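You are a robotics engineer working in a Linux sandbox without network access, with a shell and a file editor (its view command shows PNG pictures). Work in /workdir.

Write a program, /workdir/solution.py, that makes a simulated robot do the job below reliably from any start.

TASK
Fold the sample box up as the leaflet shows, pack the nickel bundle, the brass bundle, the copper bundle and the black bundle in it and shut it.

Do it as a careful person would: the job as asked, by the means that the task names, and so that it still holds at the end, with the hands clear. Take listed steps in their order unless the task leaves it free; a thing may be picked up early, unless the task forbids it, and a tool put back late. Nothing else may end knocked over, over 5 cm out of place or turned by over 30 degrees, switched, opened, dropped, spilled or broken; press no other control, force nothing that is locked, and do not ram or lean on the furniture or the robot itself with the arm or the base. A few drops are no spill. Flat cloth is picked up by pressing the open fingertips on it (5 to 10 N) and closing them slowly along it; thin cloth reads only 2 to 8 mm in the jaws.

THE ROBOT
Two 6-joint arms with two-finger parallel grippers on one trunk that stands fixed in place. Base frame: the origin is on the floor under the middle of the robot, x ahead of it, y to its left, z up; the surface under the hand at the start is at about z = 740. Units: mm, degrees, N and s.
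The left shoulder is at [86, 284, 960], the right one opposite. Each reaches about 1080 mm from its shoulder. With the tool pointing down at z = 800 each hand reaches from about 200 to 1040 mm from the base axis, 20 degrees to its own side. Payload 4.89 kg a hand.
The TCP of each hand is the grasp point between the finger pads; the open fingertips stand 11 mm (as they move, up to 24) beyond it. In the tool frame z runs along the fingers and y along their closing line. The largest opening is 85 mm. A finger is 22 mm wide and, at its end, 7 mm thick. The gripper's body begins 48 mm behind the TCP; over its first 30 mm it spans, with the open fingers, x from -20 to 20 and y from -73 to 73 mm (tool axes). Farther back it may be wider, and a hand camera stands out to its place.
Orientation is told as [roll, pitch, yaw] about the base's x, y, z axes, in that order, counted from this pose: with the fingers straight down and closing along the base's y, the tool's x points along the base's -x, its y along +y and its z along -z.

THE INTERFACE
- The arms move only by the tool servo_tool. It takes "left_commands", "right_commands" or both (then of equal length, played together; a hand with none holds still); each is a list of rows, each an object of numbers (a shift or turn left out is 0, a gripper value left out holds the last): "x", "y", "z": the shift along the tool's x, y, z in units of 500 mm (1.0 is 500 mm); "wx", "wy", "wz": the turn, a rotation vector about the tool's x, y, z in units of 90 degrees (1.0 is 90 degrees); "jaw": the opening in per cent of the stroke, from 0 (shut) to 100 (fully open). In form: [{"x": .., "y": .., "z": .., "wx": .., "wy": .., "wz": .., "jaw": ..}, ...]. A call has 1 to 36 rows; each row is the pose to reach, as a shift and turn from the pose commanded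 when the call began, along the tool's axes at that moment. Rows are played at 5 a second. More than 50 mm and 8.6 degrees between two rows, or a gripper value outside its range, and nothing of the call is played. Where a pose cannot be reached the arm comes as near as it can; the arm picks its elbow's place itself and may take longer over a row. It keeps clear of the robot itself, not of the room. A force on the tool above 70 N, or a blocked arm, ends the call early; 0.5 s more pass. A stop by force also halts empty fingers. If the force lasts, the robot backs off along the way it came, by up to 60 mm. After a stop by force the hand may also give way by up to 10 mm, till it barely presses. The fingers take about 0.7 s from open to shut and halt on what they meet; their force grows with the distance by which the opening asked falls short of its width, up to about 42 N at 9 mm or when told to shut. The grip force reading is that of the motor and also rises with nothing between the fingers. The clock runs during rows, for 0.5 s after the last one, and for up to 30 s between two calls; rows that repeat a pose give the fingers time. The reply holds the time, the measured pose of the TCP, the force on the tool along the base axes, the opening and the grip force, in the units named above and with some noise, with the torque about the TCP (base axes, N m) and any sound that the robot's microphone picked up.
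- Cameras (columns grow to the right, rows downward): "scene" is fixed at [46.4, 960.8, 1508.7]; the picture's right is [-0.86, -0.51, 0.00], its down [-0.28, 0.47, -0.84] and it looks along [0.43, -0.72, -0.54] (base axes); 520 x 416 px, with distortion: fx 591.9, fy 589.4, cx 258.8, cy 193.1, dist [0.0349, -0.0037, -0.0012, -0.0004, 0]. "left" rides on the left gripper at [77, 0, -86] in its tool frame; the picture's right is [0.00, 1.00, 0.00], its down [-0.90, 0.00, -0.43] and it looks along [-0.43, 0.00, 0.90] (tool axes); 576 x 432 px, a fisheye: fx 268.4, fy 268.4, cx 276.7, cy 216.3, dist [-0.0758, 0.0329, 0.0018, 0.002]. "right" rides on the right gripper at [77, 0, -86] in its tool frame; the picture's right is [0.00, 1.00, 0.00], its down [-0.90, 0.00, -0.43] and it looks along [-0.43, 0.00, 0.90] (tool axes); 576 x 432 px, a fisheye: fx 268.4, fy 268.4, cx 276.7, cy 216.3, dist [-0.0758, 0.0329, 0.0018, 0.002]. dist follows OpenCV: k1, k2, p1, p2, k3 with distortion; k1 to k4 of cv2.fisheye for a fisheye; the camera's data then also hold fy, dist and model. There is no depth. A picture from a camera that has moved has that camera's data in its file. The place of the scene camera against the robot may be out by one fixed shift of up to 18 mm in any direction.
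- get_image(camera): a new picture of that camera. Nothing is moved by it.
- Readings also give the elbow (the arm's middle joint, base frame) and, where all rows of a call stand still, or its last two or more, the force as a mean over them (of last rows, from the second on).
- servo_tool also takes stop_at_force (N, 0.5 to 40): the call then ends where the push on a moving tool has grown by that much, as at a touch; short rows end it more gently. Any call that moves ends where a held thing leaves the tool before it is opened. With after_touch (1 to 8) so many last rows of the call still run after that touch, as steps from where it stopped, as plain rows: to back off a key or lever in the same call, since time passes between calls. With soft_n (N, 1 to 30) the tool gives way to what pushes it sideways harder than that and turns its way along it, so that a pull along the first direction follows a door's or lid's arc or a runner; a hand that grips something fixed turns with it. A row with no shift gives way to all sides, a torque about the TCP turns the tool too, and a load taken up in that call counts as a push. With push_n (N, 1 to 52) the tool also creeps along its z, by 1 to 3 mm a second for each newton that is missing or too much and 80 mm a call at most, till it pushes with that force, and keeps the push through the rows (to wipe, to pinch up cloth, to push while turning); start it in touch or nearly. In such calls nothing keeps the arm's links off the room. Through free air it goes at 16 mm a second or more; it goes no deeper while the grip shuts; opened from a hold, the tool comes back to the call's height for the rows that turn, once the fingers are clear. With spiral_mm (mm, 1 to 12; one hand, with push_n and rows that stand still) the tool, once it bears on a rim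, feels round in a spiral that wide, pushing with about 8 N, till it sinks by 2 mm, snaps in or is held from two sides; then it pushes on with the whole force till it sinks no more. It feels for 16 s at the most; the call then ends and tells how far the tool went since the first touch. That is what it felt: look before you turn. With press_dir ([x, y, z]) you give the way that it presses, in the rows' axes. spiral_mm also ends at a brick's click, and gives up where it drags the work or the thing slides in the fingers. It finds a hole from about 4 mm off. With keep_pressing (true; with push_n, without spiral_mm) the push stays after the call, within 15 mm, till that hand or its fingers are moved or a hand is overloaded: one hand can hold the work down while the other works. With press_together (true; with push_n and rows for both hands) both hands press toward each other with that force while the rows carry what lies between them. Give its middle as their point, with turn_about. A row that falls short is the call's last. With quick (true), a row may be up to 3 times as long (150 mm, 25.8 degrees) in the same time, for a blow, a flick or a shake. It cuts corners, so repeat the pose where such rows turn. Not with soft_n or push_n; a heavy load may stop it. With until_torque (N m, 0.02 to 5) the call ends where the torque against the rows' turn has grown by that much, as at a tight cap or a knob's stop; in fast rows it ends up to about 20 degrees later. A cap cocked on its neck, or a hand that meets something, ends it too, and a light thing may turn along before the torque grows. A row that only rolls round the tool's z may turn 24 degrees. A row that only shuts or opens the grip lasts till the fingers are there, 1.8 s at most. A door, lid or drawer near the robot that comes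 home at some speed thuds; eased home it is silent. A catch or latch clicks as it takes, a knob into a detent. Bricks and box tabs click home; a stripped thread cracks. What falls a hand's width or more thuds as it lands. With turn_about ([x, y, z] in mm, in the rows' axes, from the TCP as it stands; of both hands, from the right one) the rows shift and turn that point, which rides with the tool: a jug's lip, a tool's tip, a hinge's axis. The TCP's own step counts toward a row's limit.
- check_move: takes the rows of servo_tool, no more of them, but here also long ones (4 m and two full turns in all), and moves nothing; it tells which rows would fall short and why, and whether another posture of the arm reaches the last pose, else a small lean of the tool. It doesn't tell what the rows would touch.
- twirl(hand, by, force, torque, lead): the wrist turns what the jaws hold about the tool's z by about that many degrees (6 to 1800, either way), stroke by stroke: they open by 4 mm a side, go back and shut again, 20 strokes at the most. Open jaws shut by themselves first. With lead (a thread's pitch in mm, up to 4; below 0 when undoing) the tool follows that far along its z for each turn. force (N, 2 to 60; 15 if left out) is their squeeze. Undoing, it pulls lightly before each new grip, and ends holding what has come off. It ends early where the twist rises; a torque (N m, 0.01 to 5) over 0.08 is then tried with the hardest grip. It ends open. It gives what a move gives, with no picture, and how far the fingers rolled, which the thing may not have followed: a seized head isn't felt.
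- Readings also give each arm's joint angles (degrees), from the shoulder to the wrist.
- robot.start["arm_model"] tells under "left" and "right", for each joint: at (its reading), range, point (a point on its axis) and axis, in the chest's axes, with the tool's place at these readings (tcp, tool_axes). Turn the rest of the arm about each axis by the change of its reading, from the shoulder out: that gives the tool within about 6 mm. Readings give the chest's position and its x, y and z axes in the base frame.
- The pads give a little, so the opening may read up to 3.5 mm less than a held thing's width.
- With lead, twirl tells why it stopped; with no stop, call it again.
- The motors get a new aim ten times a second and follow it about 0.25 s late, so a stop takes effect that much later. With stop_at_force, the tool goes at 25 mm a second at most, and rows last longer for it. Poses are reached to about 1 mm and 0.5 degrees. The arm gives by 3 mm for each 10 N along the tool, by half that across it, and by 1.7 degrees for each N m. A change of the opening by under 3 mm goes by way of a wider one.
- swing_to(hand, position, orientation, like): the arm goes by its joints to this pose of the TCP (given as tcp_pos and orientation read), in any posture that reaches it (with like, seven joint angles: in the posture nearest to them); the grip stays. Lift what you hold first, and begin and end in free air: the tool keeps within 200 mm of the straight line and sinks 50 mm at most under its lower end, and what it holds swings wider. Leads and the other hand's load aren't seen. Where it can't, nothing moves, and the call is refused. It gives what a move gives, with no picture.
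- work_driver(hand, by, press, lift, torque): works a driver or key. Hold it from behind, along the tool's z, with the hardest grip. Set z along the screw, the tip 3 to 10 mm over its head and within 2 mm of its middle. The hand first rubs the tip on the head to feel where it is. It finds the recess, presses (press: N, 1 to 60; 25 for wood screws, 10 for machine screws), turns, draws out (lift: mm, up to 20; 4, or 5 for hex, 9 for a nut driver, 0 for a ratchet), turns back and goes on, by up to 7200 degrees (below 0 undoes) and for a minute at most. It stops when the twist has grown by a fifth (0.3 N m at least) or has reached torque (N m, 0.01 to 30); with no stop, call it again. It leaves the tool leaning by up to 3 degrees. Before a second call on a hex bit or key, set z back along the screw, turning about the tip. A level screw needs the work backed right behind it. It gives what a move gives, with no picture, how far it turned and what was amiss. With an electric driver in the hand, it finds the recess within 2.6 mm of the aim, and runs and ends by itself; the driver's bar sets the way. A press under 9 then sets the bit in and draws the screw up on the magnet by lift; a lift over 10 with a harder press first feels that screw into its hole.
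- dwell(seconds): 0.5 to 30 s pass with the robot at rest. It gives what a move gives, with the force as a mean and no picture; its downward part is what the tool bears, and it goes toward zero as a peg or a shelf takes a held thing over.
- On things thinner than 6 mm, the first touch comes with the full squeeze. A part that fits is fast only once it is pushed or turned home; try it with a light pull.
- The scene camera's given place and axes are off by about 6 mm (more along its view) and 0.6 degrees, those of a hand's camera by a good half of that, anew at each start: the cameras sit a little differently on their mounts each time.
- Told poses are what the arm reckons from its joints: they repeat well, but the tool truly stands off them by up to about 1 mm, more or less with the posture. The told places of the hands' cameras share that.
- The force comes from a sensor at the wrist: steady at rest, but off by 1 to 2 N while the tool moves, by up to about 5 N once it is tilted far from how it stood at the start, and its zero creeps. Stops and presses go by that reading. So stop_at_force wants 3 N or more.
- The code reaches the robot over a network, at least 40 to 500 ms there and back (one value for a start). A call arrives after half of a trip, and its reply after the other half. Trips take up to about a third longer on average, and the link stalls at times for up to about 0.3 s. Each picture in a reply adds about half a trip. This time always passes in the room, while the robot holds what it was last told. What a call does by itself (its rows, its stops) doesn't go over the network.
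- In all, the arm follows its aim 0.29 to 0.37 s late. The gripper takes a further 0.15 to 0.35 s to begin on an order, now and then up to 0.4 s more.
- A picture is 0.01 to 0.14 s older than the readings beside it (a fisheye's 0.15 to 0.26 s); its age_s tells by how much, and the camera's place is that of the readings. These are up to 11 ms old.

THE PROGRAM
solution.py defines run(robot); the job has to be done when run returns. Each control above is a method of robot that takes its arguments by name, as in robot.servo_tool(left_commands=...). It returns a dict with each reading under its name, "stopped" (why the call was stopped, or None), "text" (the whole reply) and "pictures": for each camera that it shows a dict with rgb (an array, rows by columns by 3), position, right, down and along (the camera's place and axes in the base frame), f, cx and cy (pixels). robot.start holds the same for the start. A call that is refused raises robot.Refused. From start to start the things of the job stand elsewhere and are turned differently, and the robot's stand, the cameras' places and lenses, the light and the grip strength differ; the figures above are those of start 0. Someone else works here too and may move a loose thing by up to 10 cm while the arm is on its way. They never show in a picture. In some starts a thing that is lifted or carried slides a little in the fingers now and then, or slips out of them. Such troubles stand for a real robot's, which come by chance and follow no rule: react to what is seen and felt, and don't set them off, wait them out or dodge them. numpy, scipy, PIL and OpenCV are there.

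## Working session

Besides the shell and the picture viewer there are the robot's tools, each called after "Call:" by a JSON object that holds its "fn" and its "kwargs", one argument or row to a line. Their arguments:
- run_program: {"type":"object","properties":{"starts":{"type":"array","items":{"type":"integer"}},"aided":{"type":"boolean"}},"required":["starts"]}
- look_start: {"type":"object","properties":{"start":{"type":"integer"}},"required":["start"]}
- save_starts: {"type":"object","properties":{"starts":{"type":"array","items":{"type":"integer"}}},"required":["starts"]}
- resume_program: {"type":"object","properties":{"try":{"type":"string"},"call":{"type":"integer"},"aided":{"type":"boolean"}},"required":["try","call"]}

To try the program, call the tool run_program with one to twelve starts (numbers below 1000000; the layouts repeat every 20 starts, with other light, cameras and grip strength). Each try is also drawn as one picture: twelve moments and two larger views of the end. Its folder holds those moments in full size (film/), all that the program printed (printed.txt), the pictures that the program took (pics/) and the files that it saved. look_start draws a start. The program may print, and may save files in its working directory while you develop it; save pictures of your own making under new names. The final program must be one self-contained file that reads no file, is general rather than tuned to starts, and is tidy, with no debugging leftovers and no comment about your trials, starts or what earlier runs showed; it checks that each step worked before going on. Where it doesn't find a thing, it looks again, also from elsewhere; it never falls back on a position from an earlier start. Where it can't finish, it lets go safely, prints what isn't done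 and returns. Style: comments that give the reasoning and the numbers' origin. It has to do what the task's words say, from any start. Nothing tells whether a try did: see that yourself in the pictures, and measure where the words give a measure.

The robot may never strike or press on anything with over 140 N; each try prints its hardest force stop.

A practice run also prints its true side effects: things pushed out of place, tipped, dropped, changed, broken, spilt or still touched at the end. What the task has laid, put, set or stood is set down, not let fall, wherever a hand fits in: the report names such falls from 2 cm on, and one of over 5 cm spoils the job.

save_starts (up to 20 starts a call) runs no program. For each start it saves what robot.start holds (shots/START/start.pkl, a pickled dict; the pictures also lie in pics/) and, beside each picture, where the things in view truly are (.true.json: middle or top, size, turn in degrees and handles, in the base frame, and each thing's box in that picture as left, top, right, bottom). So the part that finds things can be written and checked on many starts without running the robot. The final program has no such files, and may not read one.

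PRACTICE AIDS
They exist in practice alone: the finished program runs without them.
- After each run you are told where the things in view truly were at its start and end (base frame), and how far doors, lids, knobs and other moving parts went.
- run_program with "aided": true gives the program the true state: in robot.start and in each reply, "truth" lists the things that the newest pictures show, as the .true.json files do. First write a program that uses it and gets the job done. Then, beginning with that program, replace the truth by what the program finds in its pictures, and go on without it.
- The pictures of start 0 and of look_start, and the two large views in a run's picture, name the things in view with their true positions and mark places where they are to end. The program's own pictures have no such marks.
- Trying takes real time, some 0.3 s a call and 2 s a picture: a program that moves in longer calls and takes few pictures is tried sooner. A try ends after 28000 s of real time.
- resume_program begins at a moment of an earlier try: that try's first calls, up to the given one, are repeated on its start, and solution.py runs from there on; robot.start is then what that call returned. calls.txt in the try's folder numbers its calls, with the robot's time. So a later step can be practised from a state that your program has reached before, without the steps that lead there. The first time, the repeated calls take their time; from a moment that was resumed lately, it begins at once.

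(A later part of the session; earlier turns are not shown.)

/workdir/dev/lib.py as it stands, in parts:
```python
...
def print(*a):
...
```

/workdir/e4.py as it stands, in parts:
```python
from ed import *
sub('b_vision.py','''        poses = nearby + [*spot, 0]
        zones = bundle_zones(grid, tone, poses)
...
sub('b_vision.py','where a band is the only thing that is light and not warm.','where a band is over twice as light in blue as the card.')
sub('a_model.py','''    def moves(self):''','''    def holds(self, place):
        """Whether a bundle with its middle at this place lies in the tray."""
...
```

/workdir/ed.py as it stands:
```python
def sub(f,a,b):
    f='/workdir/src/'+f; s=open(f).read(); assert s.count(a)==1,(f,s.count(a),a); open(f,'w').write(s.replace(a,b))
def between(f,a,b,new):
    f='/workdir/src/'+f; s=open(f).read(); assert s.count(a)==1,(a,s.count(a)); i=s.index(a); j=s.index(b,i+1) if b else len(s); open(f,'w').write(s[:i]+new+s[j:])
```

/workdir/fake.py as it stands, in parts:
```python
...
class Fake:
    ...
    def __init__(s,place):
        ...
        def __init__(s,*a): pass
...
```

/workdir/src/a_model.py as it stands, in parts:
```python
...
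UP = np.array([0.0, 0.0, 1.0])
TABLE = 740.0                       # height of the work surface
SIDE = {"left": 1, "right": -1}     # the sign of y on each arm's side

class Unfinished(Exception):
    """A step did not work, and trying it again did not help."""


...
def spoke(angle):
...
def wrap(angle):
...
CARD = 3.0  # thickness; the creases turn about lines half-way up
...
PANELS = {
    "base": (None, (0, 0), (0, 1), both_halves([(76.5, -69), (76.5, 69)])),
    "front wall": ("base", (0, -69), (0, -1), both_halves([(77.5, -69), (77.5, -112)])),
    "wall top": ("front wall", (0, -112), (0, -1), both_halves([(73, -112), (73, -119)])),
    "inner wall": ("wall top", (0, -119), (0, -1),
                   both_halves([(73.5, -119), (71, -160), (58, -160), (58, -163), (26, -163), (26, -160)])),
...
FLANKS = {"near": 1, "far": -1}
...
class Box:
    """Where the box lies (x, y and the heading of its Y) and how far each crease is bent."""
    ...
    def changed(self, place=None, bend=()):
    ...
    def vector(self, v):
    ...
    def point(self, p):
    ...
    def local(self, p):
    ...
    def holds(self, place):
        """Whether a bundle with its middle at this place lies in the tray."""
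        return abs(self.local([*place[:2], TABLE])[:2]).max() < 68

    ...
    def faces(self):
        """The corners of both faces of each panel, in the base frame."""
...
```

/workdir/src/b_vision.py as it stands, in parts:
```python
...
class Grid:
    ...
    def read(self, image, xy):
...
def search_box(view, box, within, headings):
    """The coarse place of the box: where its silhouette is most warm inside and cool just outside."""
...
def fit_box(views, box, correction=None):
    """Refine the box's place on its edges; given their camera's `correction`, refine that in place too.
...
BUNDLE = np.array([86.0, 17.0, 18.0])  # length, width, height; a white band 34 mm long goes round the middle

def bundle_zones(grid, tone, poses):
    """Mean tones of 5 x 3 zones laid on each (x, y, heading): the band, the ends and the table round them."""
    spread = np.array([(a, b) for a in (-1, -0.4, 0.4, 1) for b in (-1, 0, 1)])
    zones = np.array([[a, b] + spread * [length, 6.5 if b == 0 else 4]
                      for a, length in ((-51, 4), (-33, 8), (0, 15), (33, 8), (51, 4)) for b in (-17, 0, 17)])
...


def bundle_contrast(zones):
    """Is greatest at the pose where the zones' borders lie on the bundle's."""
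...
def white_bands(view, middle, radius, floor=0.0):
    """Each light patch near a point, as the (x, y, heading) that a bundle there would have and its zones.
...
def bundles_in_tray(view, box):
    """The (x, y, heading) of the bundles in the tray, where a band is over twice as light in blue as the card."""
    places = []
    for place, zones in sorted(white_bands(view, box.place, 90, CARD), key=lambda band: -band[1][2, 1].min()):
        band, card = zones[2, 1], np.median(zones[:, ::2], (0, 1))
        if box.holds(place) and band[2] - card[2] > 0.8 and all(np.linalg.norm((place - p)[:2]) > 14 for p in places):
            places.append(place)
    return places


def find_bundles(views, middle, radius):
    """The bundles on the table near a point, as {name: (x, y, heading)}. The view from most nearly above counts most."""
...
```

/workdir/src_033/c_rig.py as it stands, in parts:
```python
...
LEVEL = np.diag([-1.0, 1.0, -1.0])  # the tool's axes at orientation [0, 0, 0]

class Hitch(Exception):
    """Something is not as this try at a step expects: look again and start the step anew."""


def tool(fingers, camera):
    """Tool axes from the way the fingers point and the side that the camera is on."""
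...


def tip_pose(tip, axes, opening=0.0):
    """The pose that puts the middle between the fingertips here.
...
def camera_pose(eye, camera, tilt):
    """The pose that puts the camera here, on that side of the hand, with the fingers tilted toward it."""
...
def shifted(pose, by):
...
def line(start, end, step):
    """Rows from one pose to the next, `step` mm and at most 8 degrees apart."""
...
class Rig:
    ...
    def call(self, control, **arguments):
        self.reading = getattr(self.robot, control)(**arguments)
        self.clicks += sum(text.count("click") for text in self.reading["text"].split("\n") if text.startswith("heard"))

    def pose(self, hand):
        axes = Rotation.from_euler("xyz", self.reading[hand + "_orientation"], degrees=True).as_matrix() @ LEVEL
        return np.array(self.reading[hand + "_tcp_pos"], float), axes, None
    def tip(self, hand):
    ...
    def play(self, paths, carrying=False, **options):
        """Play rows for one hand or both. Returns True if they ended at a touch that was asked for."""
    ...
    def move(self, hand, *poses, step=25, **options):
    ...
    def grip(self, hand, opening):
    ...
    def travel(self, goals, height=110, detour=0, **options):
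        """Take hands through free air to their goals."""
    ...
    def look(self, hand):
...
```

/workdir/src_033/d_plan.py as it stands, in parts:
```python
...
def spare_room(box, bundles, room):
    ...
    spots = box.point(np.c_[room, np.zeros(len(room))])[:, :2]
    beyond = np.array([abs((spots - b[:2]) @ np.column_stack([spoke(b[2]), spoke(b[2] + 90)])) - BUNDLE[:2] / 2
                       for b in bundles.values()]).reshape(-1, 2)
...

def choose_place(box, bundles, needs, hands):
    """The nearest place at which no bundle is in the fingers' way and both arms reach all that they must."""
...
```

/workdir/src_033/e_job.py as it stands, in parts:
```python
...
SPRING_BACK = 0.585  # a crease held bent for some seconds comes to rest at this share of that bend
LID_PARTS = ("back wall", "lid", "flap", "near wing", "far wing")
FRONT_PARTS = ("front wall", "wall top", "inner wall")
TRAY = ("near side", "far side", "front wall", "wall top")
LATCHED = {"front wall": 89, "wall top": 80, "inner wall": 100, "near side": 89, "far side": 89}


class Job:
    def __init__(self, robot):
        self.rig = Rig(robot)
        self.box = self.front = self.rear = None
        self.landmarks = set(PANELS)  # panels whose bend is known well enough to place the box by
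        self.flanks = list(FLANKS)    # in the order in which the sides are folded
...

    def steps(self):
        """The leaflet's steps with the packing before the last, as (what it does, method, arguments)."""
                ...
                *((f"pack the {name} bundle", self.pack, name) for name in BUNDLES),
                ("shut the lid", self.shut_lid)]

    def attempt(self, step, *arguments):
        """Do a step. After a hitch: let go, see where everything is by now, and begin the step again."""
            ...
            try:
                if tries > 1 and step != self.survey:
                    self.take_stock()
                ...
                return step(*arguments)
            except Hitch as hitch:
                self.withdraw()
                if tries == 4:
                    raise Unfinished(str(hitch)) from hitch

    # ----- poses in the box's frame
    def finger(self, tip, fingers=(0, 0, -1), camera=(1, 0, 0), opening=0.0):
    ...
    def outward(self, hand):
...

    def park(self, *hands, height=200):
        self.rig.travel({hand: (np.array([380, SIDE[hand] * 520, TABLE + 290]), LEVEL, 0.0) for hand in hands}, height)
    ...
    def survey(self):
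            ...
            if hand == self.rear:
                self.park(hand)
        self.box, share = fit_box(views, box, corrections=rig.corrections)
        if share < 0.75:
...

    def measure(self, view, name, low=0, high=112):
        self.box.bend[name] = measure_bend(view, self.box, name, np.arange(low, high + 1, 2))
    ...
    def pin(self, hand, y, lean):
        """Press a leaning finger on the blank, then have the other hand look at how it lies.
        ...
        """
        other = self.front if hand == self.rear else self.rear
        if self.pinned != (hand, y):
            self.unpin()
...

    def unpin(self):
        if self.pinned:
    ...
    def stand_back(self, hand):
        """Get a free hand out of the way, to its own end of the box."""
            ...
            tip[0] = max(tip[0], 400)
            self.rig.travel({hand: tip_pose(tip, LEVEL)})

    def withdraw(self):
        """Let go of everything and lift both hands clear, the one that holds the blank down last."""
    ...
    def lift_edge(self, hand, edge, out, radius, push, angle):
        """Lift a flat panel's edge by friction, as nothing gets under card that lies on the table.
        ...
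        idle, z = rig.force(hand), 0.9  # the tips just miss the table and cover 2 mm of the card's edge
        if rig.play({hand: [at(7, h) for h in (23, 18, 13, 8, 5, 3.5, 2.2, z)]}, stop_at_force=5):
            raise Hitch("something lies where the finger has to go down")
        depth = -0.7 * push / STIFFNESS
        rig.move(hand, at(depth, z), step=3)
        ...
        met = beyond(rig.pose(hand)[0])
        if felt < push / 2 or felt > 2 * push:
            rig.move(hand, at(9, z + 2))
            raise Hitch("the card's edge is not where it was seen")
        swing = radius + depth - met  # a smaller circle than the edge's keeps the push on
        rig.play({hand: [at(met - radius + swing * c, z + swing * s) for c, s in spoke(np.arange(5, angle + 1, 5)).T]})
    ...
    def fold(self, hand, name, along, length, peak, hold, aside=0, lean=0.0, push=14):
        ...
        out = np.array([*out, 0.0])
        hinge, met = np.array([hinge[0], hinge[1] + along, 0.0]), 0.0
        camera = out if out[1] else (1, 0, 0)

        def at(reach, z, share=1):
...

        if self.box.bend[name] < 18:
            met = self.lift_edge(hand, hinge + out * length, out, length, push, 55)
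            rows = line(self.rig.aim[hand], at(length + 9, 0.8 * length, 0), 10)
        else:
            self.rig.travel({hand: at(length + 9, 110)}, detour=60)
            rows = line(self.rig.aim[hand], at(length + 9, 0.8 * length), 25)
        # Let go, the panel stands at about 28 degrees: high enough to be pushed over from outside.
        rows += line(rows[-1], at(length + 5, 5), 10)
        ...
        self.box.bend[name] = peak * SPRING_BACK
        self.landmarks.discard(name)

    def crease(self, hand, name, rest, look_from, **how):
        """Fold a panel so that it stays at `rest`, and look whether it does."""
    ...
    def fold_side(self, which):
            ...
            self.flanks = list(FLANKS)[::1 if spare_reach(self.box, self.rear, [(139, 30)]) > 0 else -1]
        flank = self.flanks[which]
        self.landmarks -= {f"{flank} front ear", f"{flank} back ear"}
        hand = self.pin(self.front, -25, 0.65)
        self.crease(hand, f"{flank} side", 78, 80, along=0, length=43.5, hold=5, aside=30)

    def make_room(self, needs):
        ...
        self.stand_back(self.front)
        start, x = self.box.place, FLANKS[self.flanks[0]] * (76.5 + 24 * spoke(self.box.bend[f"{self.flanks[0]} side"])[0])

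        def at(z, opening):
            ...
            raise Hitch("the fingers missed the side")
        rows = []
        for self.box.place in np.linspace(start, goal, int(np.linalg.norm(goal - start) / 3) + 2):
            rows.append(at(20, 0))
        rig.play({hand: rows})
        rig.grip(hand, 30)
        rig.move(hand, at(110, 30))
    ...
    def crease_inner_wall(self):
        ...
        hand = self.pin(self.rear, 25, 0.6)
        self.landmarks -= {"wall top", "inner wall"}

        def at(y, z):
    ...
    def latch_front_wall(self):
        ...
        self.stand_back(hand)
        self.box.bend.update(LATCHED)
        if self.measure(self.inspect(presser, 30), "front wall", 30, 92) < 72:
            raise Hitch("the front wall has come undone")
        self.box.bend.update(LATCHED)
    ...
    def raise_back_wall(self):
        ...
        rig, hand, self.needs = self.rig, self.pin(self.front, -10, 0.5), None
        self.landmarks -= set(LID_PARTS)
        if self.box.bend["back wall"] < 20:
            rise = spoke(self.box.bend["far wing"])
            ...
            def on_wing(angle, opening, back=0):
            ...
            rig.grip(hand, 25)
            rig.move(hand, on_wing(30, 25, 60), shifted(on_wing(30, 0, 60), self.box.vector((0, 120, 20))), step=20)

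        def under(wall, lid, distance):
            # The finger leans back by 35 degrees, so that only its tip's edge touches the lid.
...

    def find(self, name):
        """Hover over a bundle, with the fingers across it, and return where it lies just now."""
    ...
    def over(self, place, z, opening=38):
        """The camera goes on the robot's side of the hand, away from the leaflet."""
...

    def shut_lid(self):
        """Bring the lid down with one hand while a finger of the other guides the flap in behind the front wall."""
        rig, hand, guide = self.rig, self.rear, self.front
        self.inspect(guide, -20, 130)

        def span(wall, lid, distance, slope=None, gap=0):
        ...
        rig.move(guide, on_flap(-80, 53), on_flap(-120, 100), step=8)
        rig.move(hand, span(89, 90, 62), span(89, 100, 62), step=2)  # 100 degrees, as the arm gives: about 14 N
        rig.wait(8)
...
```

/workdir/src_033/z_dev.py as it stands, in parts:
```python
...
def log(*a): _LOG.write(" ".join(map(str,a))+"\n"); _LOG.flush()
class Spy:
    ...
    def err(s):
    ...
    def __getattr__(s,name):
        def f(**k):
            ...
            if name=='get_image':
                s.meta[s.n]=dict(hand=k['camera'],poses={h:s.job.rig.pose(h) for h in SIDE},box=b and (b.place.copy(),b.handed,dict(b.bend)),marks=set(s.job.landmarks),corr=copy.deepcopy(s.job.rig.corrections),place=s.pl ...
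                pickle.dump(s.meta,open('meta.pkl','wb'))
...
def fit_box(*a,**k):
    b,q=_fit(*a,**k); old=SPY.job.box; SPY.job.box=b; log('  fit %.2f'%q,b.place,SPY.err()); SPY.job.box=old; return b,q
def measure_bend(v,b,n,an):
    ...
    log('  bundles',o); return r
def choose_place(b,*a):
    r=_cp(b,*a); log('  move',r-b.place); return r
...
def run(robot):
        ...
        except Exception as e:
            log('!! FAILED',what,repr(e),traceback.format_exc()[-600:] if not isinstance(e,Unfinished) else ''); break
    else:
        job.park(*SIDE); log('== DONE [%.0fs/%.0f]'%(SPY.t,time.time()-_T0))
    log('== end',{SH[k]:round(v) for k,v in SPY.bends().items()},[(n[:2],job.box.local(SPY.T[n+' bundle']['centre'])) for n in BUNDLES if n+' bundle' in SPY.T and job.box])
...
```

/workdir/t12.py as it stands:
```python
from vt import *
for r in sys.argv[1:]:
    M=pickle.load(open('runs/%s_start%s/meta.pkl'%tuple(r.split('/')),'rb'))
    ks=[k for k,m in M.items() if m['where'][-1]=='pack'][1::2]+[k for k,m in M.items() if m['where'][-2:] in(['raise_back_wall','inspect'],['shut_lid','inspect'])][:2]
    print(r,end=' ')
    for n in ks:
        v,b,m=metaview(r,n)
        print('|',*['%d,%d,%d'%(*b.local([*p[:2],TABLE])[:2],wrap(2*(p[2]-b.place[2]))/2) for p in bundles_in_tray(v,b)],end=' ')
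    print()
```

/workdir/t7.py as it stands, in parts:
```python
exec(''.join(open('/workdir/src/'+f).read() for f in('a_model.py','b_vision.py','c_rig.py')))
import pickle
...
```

```bash
cd /workdir; cat > e5.py <<'E'
from ed import *
between('b_vision.py','    places = []\n    for place, zones in sorted(white_bands','    return places','''    places = []
    for place, zones in sorted(white_bands(view, box.place, 90, CARD), key=lambda band: -bundle_contrast(band[1][None])[0]):
        if (box.holds(place) and zones[2, 1, 2] - np.median(zones[:, ::2, 2]) > 0.8
                and all(gap_to_bundle(place[:2], other) > 2 for other in places)):
            places.append(place)
''')
sub('b_vision.py','def bundle_zones(','''def gap_to_bundle(spots, place):
    """How far these points of the table lie outside a bundle; negative inside it."""
    beyond = abs((spots - place[:2]) @ np.column_stack([spoke(place[2]), spoke(place[2] + 90)])) - BUNDLE[:2] / 2
    return np.linalg.norm(np.maximum(beyond, 0), axis=-1) + np.minimum(beyond.max(-1), 0)


def bundle_zones(''')
between('d_plan.py','    beyond = np.array([abs((spots','def choose_place','''    return min((gap_to_bundle(spots, place).min() for place in bundles.values()), default=99)


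''')
sub('a_model.py','return abs(self.local([*place[:2], TABLE])[:2]).max() < 68','return np.all(abs(self.local([*place[:2], TABLE])[:2]) < (68, 57))')
sub('a_model.py','''class Unfinished(Exception):
    """A step did not work, and trying it again did not help."""
''','''class Hitch(Exception):
    """Something is not as this try at a step expects: look again and begin the step anew."""
''')
between('c_rig.py','class Hitch','def tool(','')
sub('c_rig.py','''        self.reading = getattr(self.robot, control)(**arguments)
''','''        try:
            self.reading = getattr(self.robot, control)(**arguments)
        except self.robot.Refused as refusal:
            raise Hitch(f"a move was refused ({refusal})") from refusal
''')
J='e_job.py'
between(J,'LID_PARTS =','LATCHED =','')
sub(J,'''"near side": 89, "far side": 89}
''','''"near side": 89, "far side": 89}
# Each bundle's row in the tray, as the X at which it comes down and the X to which it is then slid. The rows leave
# the wings their way down. Brass is slid up to nickel, so that black and both fingers fit in the gap that is left.
ROWS = {"nickel": (-43, -43), "brass": (-4, -17), "copper": (45, 45), "black": (14, 14)}
''')
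between(J,'        self.landmarks = set(PANELS)','    def steps','''        self.dazzled = set()        # hands whose camera is too overexposed to show the card
        self.flanks = list(FLANKS)  # in the order in which the sides are folded
        self.needs = None           # what the folding in hand asks of the box's place
        self.pinned = None          # (hand, Y) while a hand holds the blank down
        self.bundles = {}           # where those lie that are still to be packed
        self.lifted, self.packed = set(), []

''')
sub(J,'''                ("shut the lid", self.shut_lid)]''','''                ("shut the lid", self.shut_lid),
                ("take the hands away", self.park, *SIDE)]''')
sub(J,'if tries > 1 and step != self.survey:','if tries > 1 and self.box:')
sub(J,'''            except Hitch as hitch:
                self.withdraw()
                if tries == 4:
                    raise Unfinished(str(hitch)) from hitch
''','''            except Hitch:
                self.withdraw()
                if tries == 4:
                    raise
''')
between(J,'    def park(self','    def measure(self','''    def other(self, hand):
        return self.front if hand == self.rear else self.rear

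    def headroom(self):
        """The height at which fingertips pass safely over the box as it is now."""
        return max(110, max(face[:, 2].max() for face in self.box.faces()) - TABLE + 40)

    def park(self, *hands):
        self.rig.travel({hand: (np.array([380, SIDE[hand] * 520, TABLE + 290]), LEVEL, 0.0) for hand in hands}, 210)

    # ----- looking

    def overview(self, x):
        """Both cameras 510 mm over the table, where each sees all of it."""
        self.rig.travel({hand: camera_pose((x, SIDE[hand] * 200, TABLE + 510), (-1, 0, 0), 0) for hand in SIDE}, 250)
        return [self.rig.look(hand) for hand in SIDE]

    def survey(self):
        """Find the flat blank, and use it to calibrate the hand cameras, whose mounts are some 4 mm out."""
        rig = self.rig
        for x in (400, 460, 340):
            views = self.overview(x)
            box, share = max((fit_box([view], Box(search_box(view, Box((420, 0, 90)), 280, range(0, 360, 4))), np.zeros(6))
                              for view in views), key=lambda fit: fit[1])
            if share > 0.6:
                break
        else:
            raise Hitch("the blank is not to be seen")
        self.rear, self.front = ("left", "right") if box.handed < 0 else ("right", "left")
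        self.park(self.front)
        fits = {}
        for hand in (self.rear, self.front):
            # Seen with the camera on three sides of the hand, an error of the mount and of the blank part ways.
            own = [view for view in views if view.hand == hand]
            for heading in (75, 0, -75):
                camera = np.array([*spoke(180 + SIDE[hand] * heading), 0])
                rig.travel({hand: camera_pose(box.point((0, 55, 300)) - 70 * camera, camera, 20)})
                own.append(rig.look(hand))
            fits[hand] = fit_box(own, box, rig.corrections[hand])
            if hand == self.rear:
                self.park(hand)
        self.dazzled = {hand for hand, (_, share) in fits.items() if share < 0.7}
        if len(self.dazzled) == 2:
            raise Hitch("the views of the blank do not agree")
        self.box = fits[self.rear if self.front in self.dazzled else self.front][0]
        self.bundles = self.loose_bundles(views)

    def loose_bundles(self, views, middle=(520, 0), radius=400):
        found = find_bundles([view for view in views if view.hand not in self.dazzled], np.array(middle), radius)
        return {name: place for name, place in found.items() if name not in self.packed and not self.box.holds(place)}

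    def take_stock(self, x=400):
        """Look over the whole table again: somebody may have moved the box or a bundle."""
        views = self.overview(x)
        self.locate(min(views, key=lambda view: (view.hand in self.dazzled, abs(view.eye[1] - self.box.place[1]))))
        self.bundles.update(self.loose_bundles(views))
        self.park(*SIDE)

    def locate(self, view):
        """Update the box's place from a view, searching round if somebody has moved it. Returns whether found.

        In its right place 80 % or more of the box's edges match, in a wrong one seldom more than 40 %.
        """
        box, share = fit_box([view], self.box)
        if share < 0.7:
            place = search_box(view, self.box, 130, self.box.place[2] + np.arange(-44, 45, 4))
            place = search_box(view, self.box.changed(place), 20, place[2] + np.arange(-6, 7, 2))
            box, share = max((box, share), fit_box([view], self.box.changed(place)), key=lambda fit: fit[1])
        if share > 0.5:
            self.box = box
        return share > 0.5

    def watcher(self, hand):
        """The hand that does this one's looking: itself or, if its camera is dazzled, the other one."""
        if hand not in self.dazzled:
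            return hand
        self.stand_back(hand)
        self.unpin()
        return self.other(hand)

    def inspect(self, hand, y):
        """Look down on the box from over a place on its length, and update where it is."""
        watcher = self.watcher(hand)
        for x, further, z in ((-40, 0, 270), (10, 40, 330)):
            eye = self.box.point((x, y + further * self.outward(watcher), z))
            self.rig.travel({watcher: camera_pose(eye, self.box.vector((1, 0, 0)), 15)}, self.headroom())
            view = self.rig.look(watcher)
            if self.locate(view):
                if watcher != hand:
                    self.stand_back(watcher)
                return view
        raise Hitch("the box is not to be seen")

    def glance(self, hand):
        """A look from where the hand is, just before it touches the box. Returns how far that has been moved."""
        place = self.box.place
        if hand not in self.dazzled:
            self.locate(self.rig.look(hand))
        return np.linalg.norm((self.box.place - place)[:2])

''')
between(J,'''        other = self.front if hand == self.rear else self.rear
        if self.pinned''','    def unpin','''        rig, other, out = self.rig, self.other(hand), self.outward(hand)

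        def at(z):
            return self.finger((0, y, z), (0, -out * lean, -1), (0, out, 0))

        if self.pinned == (hand, y):
            return other
        self.unpin()
        self.stand_back(other)
        rig.travel({hand: at(110)}, self.headroom())
        if self.glance(hand) > 10:
            raise Hitch("the box was moved while the hand was on its way")
        rig.move(hand, at(60))
        if rig.move(hand, at(11), stop_at_force=6):
            raise Hitch("the holding finger met something on its way down")
        self.pinned, place, pose = (hand, y), self.box.place, at(7)
        rig.move(hand, pose)
        rig.play({hand: [pose] * 6}, push_n=36, keep_pressing=True, press_dir=[float(v) for v in pose[1].T @ -UP])
        rig.aim[hand] = rig.pose(hand)
        if other not in self.dazzled:
            self.inspect(other, y - 105 * out)
        if np.linalg.norm((self.box.place - place)[:2]) > 10:
            raise Hitch("the box was moved before it was held")
        return other

''')
sub(J,"self.rig.travel({hand: tip_pose(tip, LEVEL)})","self.rig.travel({hand: tip_pose(tip, LEVEL)}, self.headroom())")
sub(J,'''        if rig.play({hand: [at(7, h) for h in (23, 18, 13, 8, 5, 3.5, 2.2, z)]}, stop_at_force=5):
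            raise''','''        rig.play({hand: [at(7, h) for h in (23, 18, 13, 8, 5, 3.5, 2.2, z)]}, stop_at_force=5)
        if rig.tip(hand)[2] > TABLE + 2.5:
            raise''')
sub(J,'''        if felt < push / 2 or felt > 2 * push:
            rig.move(hand, at(9, z + 2))
            raise Hitch("the card's edge is not where it was seen")
''','''        if felt > 2 * push:
            rig.move(hand, at(9, z + 2))
            raise Hitch("the card's edge is not where it was seen")
        if felt < push / 2:
            rig.move(hand, at(7, 20))
            return 0.0  # an earlier try has already lifted it
''')
sub(J,'''        hinge, met = np.array([hinge[0], hinge[1] + along, 0.0]), 0.0
        camera = out if out[1] else (1, 0, 0)
''','''        hinge, camera = np.array([hinge[0], hinge[1] + along, 0.0]), out if out[1] else (1, 0, 0)
        met = self.lift_edge(hand, hinge + out * length, out, length, push, 55)
''')
between(J,'        if self.box.bend[name] < 18:','        # Let go, the panel','''        rows = line(self.rig.aim[hand], at(length + 9, 0.8 * length, 0), 10)
''')
sub(J,'''        self.landmarks.discard(name)
''','')
sub(J,'''        flank = self.flanks[which]
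        self.landmarks -= {f"{flank} front ear", f"{flank} back ear"}
        hand = self.pin(self.front, -25, 0.65)
        self.crease(hand, f"{flank} side", 78,''','''        hand = self.pin(self.front, -25, 0.65)
        self.crease(hand, f"{self.flanks[which]} side", 78,''')
sub(J,'''        start, x = self.box.place, FLANKS[self.flanks[0]] * (76.5 + 24 * spoke(self.box.bend[f"{self.flanks[0]} side"])[0])
''','''        x = FLANKS[self.flanks[0]] * (76.5 + 24 * spoke(self.box.bend[f"{self.flanks[0]} side"])[0])
''')
sub(J,'''        rows = []
        for self.box.place in np.linspace(start, goal, int(np.linalg.norm(goal - start) / 3) + 2):
            rows.append(at(20, 0))
        rig.play({hand: rows})
''','''        start, rows = self.box.place, []
        for place in np.linspace(start, goal, int(np.linalg.norm(goal - start) / 3) + 2):
            self.box = self.box.changed(place)
            rows.append(at(20, 0))
        rig.play({hand: rows})
''')
sub(J,'''        self.landmarks -= {"wall top", "inner wall"}
''','')
sub(J,'''        self.box.bend.update(LATCHED)
        self.landmarks |= set(TRAY)
''','''        self.box.bend.update(LATCHED)
''')
sub(J,'''        self.landmarks -= set(LID_PARTS)
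''','')
sub(J,'''shifted(on_wing(30, 0, 60), self.box.vector((0, 120, 20))), step=20)
''','''shifted(on_wing(30, 0, 60), self.box.vector((0, 120, 20))), step=20)
            self.box.bend["back wall"] = 26
''')
between(J,'    def find(self, name):','    def shut_lid','''    def over(self, hand, place, z, opening=38):
        """Fingers across a bundle. The camera goes on the robot's side of the hand, away from the leaflet."""
        along = np.array([*spoke(place[2]), 0])
        camera = along * np.sign(along @ [-1, 0.35 * SIDE[hand], 0] or 1)
        return (*tip_pose((*place[:2], TABLE + z), tool(-UP, camera), BUNDLE[1])[:2], opening)

    def find(self, name):
        """Hover over a bundle and return where it lies just now."""
        hand = self.watcher(self.front)
        for search in range(4):
            if name not in self.bundles:
                self.take_stock((400, 470, 340, 540)[search])
            if name in self.bundles:
                place = self.bundles.pop(name)
                self.rig.travel({hand: self.over(hand, place, 130)}, self.headroom())
                seen = self.loose_bundles([self.rig.look(hand)], place, 130).get(name)
                if seen is not None:
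                    self.bundles[name] = seen
                    if np.linalg.norm((seen - place)[:2]) < 25:
                        return seen
        raise Hitch(f"the {name} bundle is not to be seen")

    def newcomer(self):
        """The place of a bundle in the tray that is none of those already packed, or None."""
        places = bundles_in_tray(self.inspect(self.front, -10), self.box)
        for name in self.packed[:len(places)]:
            row = self.box.point((ROWS[name][1], 0, 0))
            del places[np.argmin([np.linalg.norm(place[:2] - row[:2]) for place in places])]
        return places[0] if places else None

    def in_row(self, name, place, askew=90):
        off = self.box.local([*place[:2], TABLE])[:2] - (ROWS[name][1], 2)
        return np.all(abs(off) < (13, 17)) and abs(wrap(2 * (place[2] - self.box.place[2]))) <= 2 * askew

    def pack(self, name):
        """Lay a bundle in its row. One that has slipped from the fingers is looked for in the tray first."""
        place = self.newcomer() if name in self.lifted else None
        if place is None or not self.in_row(name, place, askew=15):
            self.carry_in(name, self.find(name) if place is None else place)
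            place = self.newcomer()
            if place is None or not self.in_row(name, place):
                raise Hitch(f"the {name} bundle does not lie in its row")
        self.bundles.pop(name, None)
        self.packed.append(name)

    def carry_in(self, name, place):
        rig, hand = self.rig, self.front
        floor, opening = (CARD, 27) if self.box.holds(place) else (0, 38)
        if floor or hand in self.dazzled:
            self.park(self.rear)
            rig.travel({hand: self.over(hand, place, 130, opening)}, self.headroom())
        rig.move(hand, self.over(hand, place, 55 if floor else 32, opening))
        if rig.move(hand, self.over(hand, place, floor + 7.5, opening), stop_at_force=6):
            raise Hitch(f"a finger came down on something at the {name} bundle")
        rig.grip(hand, 0)
        if not 12 < rig.opening(hand) < 21:
            raise Hitch(f"the {name} bundle is not between the fingers")
        self.lifted.add(name)
        way = [self.over(hand, place, z, 0) for z in (floor + 20, 75)]
        x, y, z = self.box.local(way[-1][0])
        if y > 20 and not floor:  # round the raised lid, with room for the gripper's 73 mm beside its 72
            way += [(self.box.point((np.copysign(max(abs(x), 175), x), to, z)), way[-1][1], 0) for to in (y, -10)]
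        try:
            rig.move(hand, *way, carrying=True)
            self.lay_in_row(name)
        except Hitch:
            if rig.opening(hand) > 12:  # still held: put it back rather than let it fall
                rig.travel({hand: way[-1]}, 75, carrying=True)
                rig.move(hand, *way[::-1], carrying=True)
                rig.move(hand, self.over(hand, place, floor + 5, 0), step=5, stop_at_force=4)
            raise

    def lay_in_row(self, name):
        """Lower the held bundle till it is felt to lie on the tray's floor, and let go."""
        rig, hand, (entry, row) = self.rig, self.front, ROWS[name]

        def at(x, z, opening=0):
            return (*self.finger((x, 3, z), camera=(0, -1, 0), opening=BUNDLE[1])[:2], opening)

        def lower(x, z):
            rig.move(hand, at(x, z), step=5, stop_at_force=4, carrying=True)
            if rig.tip(hand)[2] > TABLE + 25:  # it is 10.5 on the floor, 28.5 on another bundle
                raise Hitch(f"the {name} bundle does not go down into its row")

        rig.travel({hand: at(entry, 100)}, 75, carrying=True)
        self.glance(hand)
        rig.move(hand, at(entry, 100), at(entry, 64), carrying=True)
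        if entry != row:
            lower(entry, 13.5)
            rig.move(hand, *(shifted(rig.aim[hand], self.box.vector((to - entry, 0, 1))) for to in (row - 2, row)),
                     step=5, carrying=True)
        lower(row, 7)
        if rig.opening(hand) < 12:
            raise Hitch(f"the {name} bundle has slipped out of the fingers")
        rig.grip(hand, 21.5)
        rig.move(hand, at(row, 130, 21.5), step=20)

''')
sub(J,'''        self.inspect(guide, -20, 130)
''','''        self.inspect(guide, -10)
''')
sub(J,"span(89, 100, 62), step=2)  # 100 degrees, as the arm gives: about 14 N","span(89, 97, 62), step=2)  # past square, as the arm gives")
between(J,'''        self.park(hand)
        self.box.bend.update({"back wall": 89''',None,'''        self.stand_back(guide)
        self.box.bend.update({"back wall": 88, "lid": 92, "flap": 88})
        # Seen from behind, a lid that has risen by 5 degrees or more shows beyond the front wall.
        if self.measure(self.inspect(hand, 190), "lid", 30, 92) < 82:
            raise Hitch("the lid does not stay shut")


def run(robot):
    job = Job(robot)
    steps = job.steps()
    for index, (what, *step) in enumerate(steps):
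        try:
            job.attempt(*step)
        except Hitch as hitch:
            print(f"Could not {what}: {hitch}. Not done:", "; ".join(later[0] for later in steps[index:]))
            return
''')
Z='z_dev.py'
sub(Z,"marks=set(s.job.landmarks),","")
sub(Z,"isinstance(e,Unfinished)","isinstance(e,Hitch)")
sub(Z,"job.park(*SIDE); log('== DONE","log('== DONE")
sub(Z,"def choose_place(b,*a):","""_bt=bundles_in_tray
def bundles_in_tray(v,b):
    r=_bt(v,b); log('  tray',*['%d,%d,%d'%(*b.local([*p[:2],TABLE])[:2],wrap(2*(p[2]-b.place[2]))/2) for p in r]); return r
def choose_place(b,*a):""")
sub(Z,"log('  fit %.2f'%q,b.place,SPY.err())","log('  fit %.2f'%q,b.place,SPY.err(),*a[2:])")
E
python e5.py && ./mk && cat fake.py | head -40; python t12.py 033/1 033/17
```

```text
# dry run without physics: catches coding errors and too-long rows
import sys,numpy as np,pickle
from scipy.spatial.transform import Rotation as Ro
src=open('solution.py').read(); G={}; import os; os.makedirs('/tmp/fk',exist_ok=True); os.chdir('/tmp/fk'); exec(compile(src,'solution.py','exec'),G)
L=G['LEVEL']
class Fake:
    class Refused(Exception): pass
    def __init__(s,place):
        s.p={'left':(np.array([600,300,1000.]),L),'right':(np.array([600,-300,1000.]),L)}; s.j={'left':85,'right':85}; s.t=0; s.F=np.zeros(3); s.start=s.rd(); s.place=place; s.worst={}
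    def rd(s,**k):
        r=dict(time_s=s.t,stopped=None,text='heard: click',pictures={'left':None,'right':None})
        for h,(p,R) in s.p.items(): r.update({h+'_tcp_pos':p,h+'_orientation':Ro.from_matrix(R@L).as_euler('xyz',degrees=True),h+'_contact_force':s.F,h+'_opening':s.j[h]})
        return r
    def servo_tool(s,**k):
        import traceback; names=[x.name for x in traceback.extract_stack()]
        for h in s.p:
            rows=k.get(h+'_commands')
            if not rows: continue
            assert len(rows)<=36; p0,R0=s.p[h]
            for r in rows:
                p=p0+R0@np.array([r['x'],r['y'],r['z']])*500; R=R0@Ro.from_rotvec(np.array([r['wx'],r['wy'],r['wz']])*np.pi/2).as_matrix()
                d=np.linalg.norm(p-s.p[h][0]); a=np.degrees(Ro.from_matrix(s.p[h][1].T@R).magnitude())
                assert d<50 and a<8.6,(d,a); s.p[h]=(p,R)
                if 'jaw' in r: s.j[h]=r['jaw']*.85
            if 'grip' in names and s.j[h]==0: s.j[h]=17 if 'pack' in names else 9 if 'latch_front_wall' in names else 3
            n=len(rows)
            s.F=np.zeros(3)
            if 'lift_edge' in names and s.p[h][0][2]<765:
                f=sys._getframe()
                while f.f_code.co_name!='lift_edge': f=f.f_back
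                s.F=f.f_locals['self'].box.vector(f.f_locals['out'])*15
        s.t+=n*.2+.8; return s.rd()
    def dwell(s,seconds): s.t+=seconds; return s.rd()
    def get_image(s,camera): s.t+=1; return s.rd()
    def check_move(s,**k): return s.rd()
for place in((410,65,270),(458,-19,55)):
    class V:
        def __init__(s,*a): pass
    G['View']=V; G['search_box']=lambda *a:place; G['_fit']=lambda v,b,*a,**k:(b,1)
    G['_mb']=lambda v,b,n,a:80 if 'side' in n else b.bend[n]
033/1 | -45,2,1 | -52,1,-3 -18,3,0 | -55,2,-3 -21,3,1 44,4,1 | -54,1,-3 47,3,1 -22,2,-3 12,4,16 | | -53,0,-3 48,1,1 -19,0,-3 14,2,12 
033/17 | -45,4,0 | -57,3,2 -18,2,0 | -59,1,3 -21,1,0 43,1,0 | -57,2,2 50,2,-4 -25,1,5 11,2,26 | | -54,1,1 -23,0,5 51,2,-4 14,1,-7 
```

```bash
cd /workdir; cat > e6.py <<'E'
from ed import *
J='e_job.py'
between(J,'        for name in self.packed[:len(places)]:','    def in_row','''        rows = [self.box.point((ROWS[name][1], 0, 0))[:2] for name in self.packed]
        apart = np.reshape([np.sum((place[:2] - row) ** 2) for place in places for row in rows], (len(places), len(rows)))
        known = linear_sum_assignment(apart)[0]
        return next((place for number, place in enumerate(places) if number not in known), None)

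''')
sub(J,'''        self.stand_back(hand)
        self.unpin()
        return self.other(hand)''','''        self.park(hand)
        self.unpin()
        return self.other(hand)''')
E
python e6.py; sed -n 36,60p fake.py
```

```text
for place in((410,65,270),(458,-19,55)):
    class V:
        def __init__(s,*a): pass
    G['View']=V; G['search_box']=lambda *a:place; G['_fit']=lambda v,b,*a,**k:(b,1)
    G['_mb']=lambda v,b,n,a:80 if 'side' in n else b.bend[n]
    G['_fb']=lambda *a:{n:np.array([620,150-100*i,40*i+.5]) for i,n in enumerate(G['BUNDLES'])}
    G['run'](Fake(place))
print(''.join(l for l in open('log.txt') if l[:2] in('==','!!') or l[0] not in '# ' or l.startswith('  File'))[:5000])
```

```bash
cd /workdir; python - <<'E'
s=open('fake.py').read()
s=s.replace("def __init__(s,*a): pass","def __init__(s,p,h,*a): s.hand=h; s.eye=np.zeros(3)")
s=s.replace("    G['run'](Fake(place))","    G['_bt']=lambda v,b:[np.r_[b.point((G['ROWS'][n][1],0,0))[:2],b.place[2]] for n in G['BUNDLES'] if n in G['SPY'].job.lifted]\n    G['_fit']=lambda v,b,*a,**k:(b,0 if len(v)==4 and v[0].hand in sys.argv else 1)\n    G['run'](Fake(place))")
s=s.replace("if l[:2] in('==','!!')","if l[:4] in('== D','!! H','!! F')").replace("l[0] not in '# '","l[0] not in '# ='")
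open('fake.py','w').write(s)
E
./mk; python fake.py; python fake.py left; python fake.py right
```

```text
!! HITCH the nickel bundle has slipped out of the fingers
!! HITCH the brass bundle has slipped out of the fingers
!! HITCH the copper bundle has slipped out of the fingers
!! HITCH the black bundle has slipped out of the fingers
== DONE [671s/1]
!! HITCH the nickel bundle has slipped out of the fingers
!! HITCH the brass bundle has slipped out of the fingers
!! HITCH the copper bundle has slipped out of the fingers
!! HITCH the black bundle has slipped out of the fingers
== DONE [729s/3]

!! HITCH the nickel bundle has slipped out of the fingers
!! HITCH the brass bundle has slipped out of the fingers
!! HITCH the copper bundle has slipped out of the fingers
!! HITCH the black bundle has slipped out of the fingers
== DONE [810s/2]
!! HITCH the nickel bundle has slipped out of the fingers
!! HITCH the brass bundle has slipped out of the fingers
!! HITCH the copper bundle has slipped out of the fingers
!! HITCH the black bundle has slipped out of the fingers
== DONE [824s/3]

!! HITCH the nickel bundle has slipped out of the fingers
!! HITCH the brass bundle has slipped out of the fingers
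!! HITCH the copper bundle has slipped out of the fingers
!! HITCH the black bundle has slipped out of the fingers
== DONE [777s/2]
!! HITCH the nickel bundle has slipped out of the fingers
!! HITCH the brass bundle has slipped out of the fingers
!! HITCH the copper bundle has slipped out of the fingers
!! HITCH the black bundle has slipped out of the fingers
== DONE [864s/3]
```

Call:
{"fn": "run_program", "kwargs": {
  "starts": [18,23,24,27,28,29,31,32,33,35,36,39],
  "aided": true
}}

```text
start 18: the program ran to its end; ended at 939 s after 347 calls; force stops 0; side effects: none; picture: runs/037_start18/film.png
truly, at the start (base frame, mm): sample box middle [331.0, -7.0, 741.0], turned 174.0 degrees; nickel bundle middle [535.0, 246.0, 749.0], turned 132.0 degrees; sample box inside top [331.0, -9.0, 743.0], turned 174.0 degrees; brass bundle middle [555.0, 40.0, 749.0], turned -69.0 degrees; copper bundle middle [578.0, -176.0, 749.0], turned 23.0 degrees; black bundle middle [469.0, -243.0, 749.0], turned 158.0 degrees; green tray middle [660.0, -410.0, 755.0], turned -90.0 degrees; box leaflet middle [775.0, 13.0, 873.0], turned -81.0 degrees; sample box left front ear middle [438.0, 75.0, 741.0], turned to -0.0 degrees (shut 90.0, open 0.0); sample box inner wall middle [345.0, 132.0, 741.0], turned to 0.0 degrees (shut 90.0, open 0.0); sample box left side middle [429.0, -17.0, 741.0], turned to 0.0 degrees (shut 90.0, open 0.0); sample box wall top middle [343.0, 108.0, 741.0], turned to 0.0 degrees (shut 90.0, open 0.0); sample box front wall middle [340.0, 83.0, 741.0], turned to -0.0 degrees (shut 90.0, open 0.0); yellow cloth middle [382.0, -492.0, 756.0], its own corners [[398.0, -332.0, 741.0], [376.0, -416.0, 741.0], [285.0,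 -606.0, 741.0], [460.0, -498.0, 741.0]], 36% lying open; sample box left lid wing middle [401.0, -194.0, 741.0], turned to 0.0 degrees (shut 90.0, open 0.0)
truly, at the end (base frame, mm): sample box middle [347.0, 35.0, 741.0], turned -176.0 degrees; sample box inside top [347.0, 33.0, 743.0], turned -176.0 degrees; yellow cloth middle [382.0, -492.0, 756.0], its own corners [[398.0, -332.0, 741.0], [376.0, -416.0, 741.0], [285.0, -606.0, 741.0], [460.0, -498.0, 741.0]], 36% lying open; green tray middle [660.0, -410.0, 755.0], turned -90.0 degrees
truly, parts that move: sample box left front ear turns from 90 (shut) to 0 (open) degrees: -0 at the start, -2.4 to 153.4 on the way, 89.5 at the end; sample box inner wall turns from 90 (shut) to 0 (open) degrees: 0 at the start, 0 to 147 on the way, 99.2 at the end; sample box left side turns from 90 (shut) to 0 (open) degrees: 0 at the start, 0 to 135.5 on the way, 89.4 at the end; sample box wall top turns from 90 (shut) to 0 (open) degrees: 0 at the start, 0 to 83.5 on the way, 79.9 at the end; sample box front wall turns from 90 (shut) to 0 (open) degrees: -0 at the start, -0.1 to 90.9 on the way, 89.4 at the end; sample box left lid wing turns from 90 (shut) to 0 (open) degrees: 0 at the start, 0 to 164.7 on the way, 97.1 at the end; sample box left back ear turns from 90 (shut) to 0 (open) degrees: 0 at the start, -2.4 to 152.3 on the way, 89.4 at the end; sample box lid turns from 90 (shut) to 0 (open) degrees: 0 at the start, -0.2 to 93.4 on the way, 93.4 at the end

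start 23: the program ran to its end; ended at 866 s after 328 calls; force stops 0; side effects: none; picture: runs/037_start23/film.png
truly, at the start (base frame, mm): sample box middle [343.0, 58.0, 741.0], turned 8.0 degrees; nickel bundle middle [507.0, 214.0, 749.0], turned -140.0 degrees; sample box inside top [343.0, 60.0, 743.0], turned 8.0 degrees; brass bundle middle [538.0, -17.0, 749.0], turned 57.0 degrees; copper bundle middle [554.0, -268.0, 749.0], turned -124.0 degrees; black bundle middle [496.0, -168.0, 749.0], turned -22.0 degrees; sample box right back ear middle [427.0, 161.0, 741.0], turned to 0.0 degrees (shut 90.0, open 0.0); box leaflet middle [747.0, 39.0, 873.0], turned -97.0 degrees; sample box right lid wing middle [404.0, 248.0, 741.0], turned to 0.0 degrees (shut 90.0, open 0.0); green tray middle [660.0, -460.0, 755.0], turned -90.0 degrees; sample box right side middle [440.0, 72.0, 741.0], turned to -0.0 degrees (shut 90.0, open 0.0); sample box back wall middle [330.0, 148.0, 741.0], turned to 0.0 degrees (shut 90.0, open 0.0); sample box lid middle [317.0, 232.0, 741.0], turned to 0.0 degrees (shut 90.0, open 0.0); sample box right front ear middle [453.0, -20.0, 741.0], turned to -0.0 degrees (shut 90.0, open 0.0); sample box lid flap middle [305.0, 312.0, 741.0], turned to 0.0 degrees (shut 90.0, open 0.0); sample box front wall middle [356.0, -32.0, 741.0], turned to -0.0 degrees (shut 90.0, open 0.0)
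truly, at the end (base frame, mm): sample box middle [349.0, -24.0, 741.0], turned -6.0 degrees; nickel bundle middle [507.0, 214.0, 749.0], turned -140.0 degrees; sample box inside top [349.0, -23.0, 743.0], turned -6.0 degrees; brass bundle middle [538.0, -17.0, 749.0], turned 57.0 degrees; copper bundle middle [554.0, -268.0, 749.0], turned -124.0 degrees; black bundle middle [496.0, -168.0, 749.0], turned -22.0 degrees; sample box lid flap middle [365.0, 139.0, 895.0], turned to 53.7 degrees (shut 90.0, open 0.0); sample box right lid wing middle [431.0, 91.0, 837.0], turned to 96.9 degrees (shut 90.0, open 0.0); sample box lid middle [362.0, 110.0, 826.0], turned to 10.5 degrees (shut 90.0, open 0.0); sample box left lid wing middle [292.0, 105.0, 837.0], turned to 97.4 degrees (shut 90.0, open 0.0); sample box right back ear middle [408.0, 37.0, 763.0], turned to 87.5 degrees (shut 90.0, open 0.0); sample box back wall middle [357.0, 59.0, 757.0], turned to 45.7 degrees (shut 90.0, open 0.0); box leaflet middle [747.0, 39.0, 873.0], turned -97.0 degrees; sample box right side middle [426.0, -32.0, 763.0], turned to 88.6 degrees (shut 90.0, open 0.0); sample box left back ear middle [303.0, 46.0, 763.0], turned to 89.0 degrees (shut 90.0, open 0.0); sample box left side middle [273.0, -17.0, 763.0], turned to 89.1 degrees (shut 90.0, open 0.0)
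truly, parts that move: sample box right back ear turns from 90 (shut) to 0 (open) degrees: 0 at the start, -2.1 to 152.8 on the way, 87.5 at the end; sample box right lid wing turns from 90 (shut) to 0 (open) degrees: 0 at the start, 0 to 164.9 on the way, 96.9 at the end; sample box right side turns from 90 (shut) to 0 (open) degrees: -0 at the start, -0 to 135.4 on the way, 88.6 at the end; sample box back wall turns from 90 (shut) to 0 (open) degrees: 0 at the start, -0.9 to 45.8 on the way, 45.7 at the end; sample box lid turns from 90 (shut) to 0 (open) degrees: 0 at the start, -0.2 to 24.9 on the way, 10.5 at the end; sample box right front ear turns from 90 (shut) to 0 (open) degrees: -0 at the start, -2.1 to 155.3 on the way, 89.5 at the end; sample box lid flap turns from 90 (shut) to 0 (open) degrees: 0 at the start, 0 to 102.3 on the way, 53.7 at the end; sample box front wall turns from 90 (shut) to 0 (open) degrees: -0 at the start, -0.1 to 90.7 on the way, 89.4 at the end

start 24: the program ran to its end; ended at 642 s after 289 calls; force stops 0; side effects: none; picture: runs/037_start24/film.png
truly, at the start (base frame, mm): sample box middle [363.0, 173.0, 741.0], turned 177.0 degrees; nickel bundle middle [571.0, 245.0, 749.0], turned 24.0 degrees; sample box inside top [363.0, 171.0, 743.0], turned 177.0 degrees; brass bundle middle [544.0, 134.0, 749.0], turned -30.0 degrees; copper bundle middle [531.0, -67.0, 749.0], turned -25.0 degrees; black bundle middle [585.0, -39.0, 749.0], turned -178.0 degrees; sample box left front ear middle [466.0, 260.0, 741.0], turned to -0.0 degrees (shut 90.0, open 0.0); sample box inner wall middle [371.0, 313.0, 741.0], turned to 0.0 degrees (shut 90.0, open 0.0); sample box wall top middle [369.0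, 288.0, 741.0], turned to -0.0 degrees (shut 90.0, open 0.0); sample box left side middle [461.0, 168.0, 741.0], turned to 0.0 degrees (shut 90.0, open 0.0); sample box front wall middle [368.0, 264.0, 741.0], turned to -0.0 degrees (shut 90.0, open 0.0); box leaflet middle [734.0, 85.0, 873.0], turned -86.0 degrees; sample box left back ear middle [456.0, 78.0, 741.0], turned to 0.0 degrees (shut 90.0, open 0.0); green tray middle [660.0, -410.0, 755.0], turned -90.0 degrees; sample box right front ear middle [270.0, 271.0, 741.0], turned to -0.0 degrees (shut 90.0, open 0.0); sample box left lid wing middle [441.0, -11.0, 741.0], turned to 0.0 degrees (shut 90.0, open 0.0)
truly, at the end (base frame, mm): sample box middle [372.0, 154.0, 741.0], turned 168.0 degrees; nickel bundle middle [571.0, 245.0, 749.0], turned 24.0 degrees; sample box inside top [372.0, 152.0, 743.0], turned 168.0 degrees; brass bundle middle [544.0, 134.0, 749.0], turned -30.0 degrees; copper bundle middle [531.0, -67.0, 749.0], turned -25.0 degrees; black bundle middle [585.0, -39.0, 749.0], turned -178.0 degrees; sample box wall top middle [386.0, 219.0, 785.0], turned to 81.5 degrees (shut 90.0, open 0.0); sample box inner wall middle [385.0, 215.0, 764.0], turned to 97.4 degrees (shut 90.0, open 0.0); sample box front wall middle [386.0, 222.0, 763.0], turned to 89.4 degrees (shut 90.0, open 0.0); sample box lid flap middle [322.0, -91.0, 755.0], turned to 51.4 degrees (shut 90.0, open 0.0); sample box left side middle [448.0, 139.0, 763.0], turned to 88.6 degrees (shut 90.0, open 0.0); sample box right side middle [297.0, 170.0, 763.0], turned to 88.9 degrees (shut 90.0, open 0.0); sample box left lid wing middle [405.0, -35.0, 758.0], turned to 95.6 degrees (shut 90.0, open 0.0); sample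 box left back ear middle [410.0, 78.0, 763.0], turned to 86.1 degrees (shut 90.0, open 0.0); sample box right back ear middle [308.0, 100.0, 763.0], turned to 88.6 degrees (shut 90.0, open 0.0); sample box lid middle [337.0, -18.0, 742.0], turned to -0.0 degrees (shut 90.0, open 0.0)
truly, parts that move: sample box left front ear turns from 90 (shut) to 0 (open) degrees: -0 at the start, -1.1 to 154.3 on the way, 89.5 at the end; sample box inner wall turns from 90 (shut) to 0 (open) degrees: 0 at the start, 0 to 144.5 on the way, 97.4 at the end; sample box wall top turns from 90 (shut) to 0 (open) degrees: -0 at the start, -0 to 83.8 on the way, 81.5 at the end; sample box left side turns from 90 (shut) to 0 (open) degrees: 0 at the start, 0 to 134.8 on the way, 88.6 at the end; sample box front wall turns from 90 (shut) to 0 (open) degrees: -0 at the start, -0.1 to 90.7 on the way, 89.4 at the end; sample box left back ear turns from 90 (shut) to 0 (open) degrees: 0 at the start, -1.1 to 151.4 on the way, 86.1 at the end; sample box right front ear turns from 90 (shut) to 0 (open) degrees: -0 at the start, -0.2 to 154.1 on the way, 89.5 at the end; sample box left lid wing turns from 90 (shut) to 0 (open) degrees: 0 at the start, 0 to 163.3 on the way, 95.6 at the end

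start 27: the program ran to its end; ended at 717 s after 303 calls; force stops 0; side effects: none; picture: runs/037_start27/film.png
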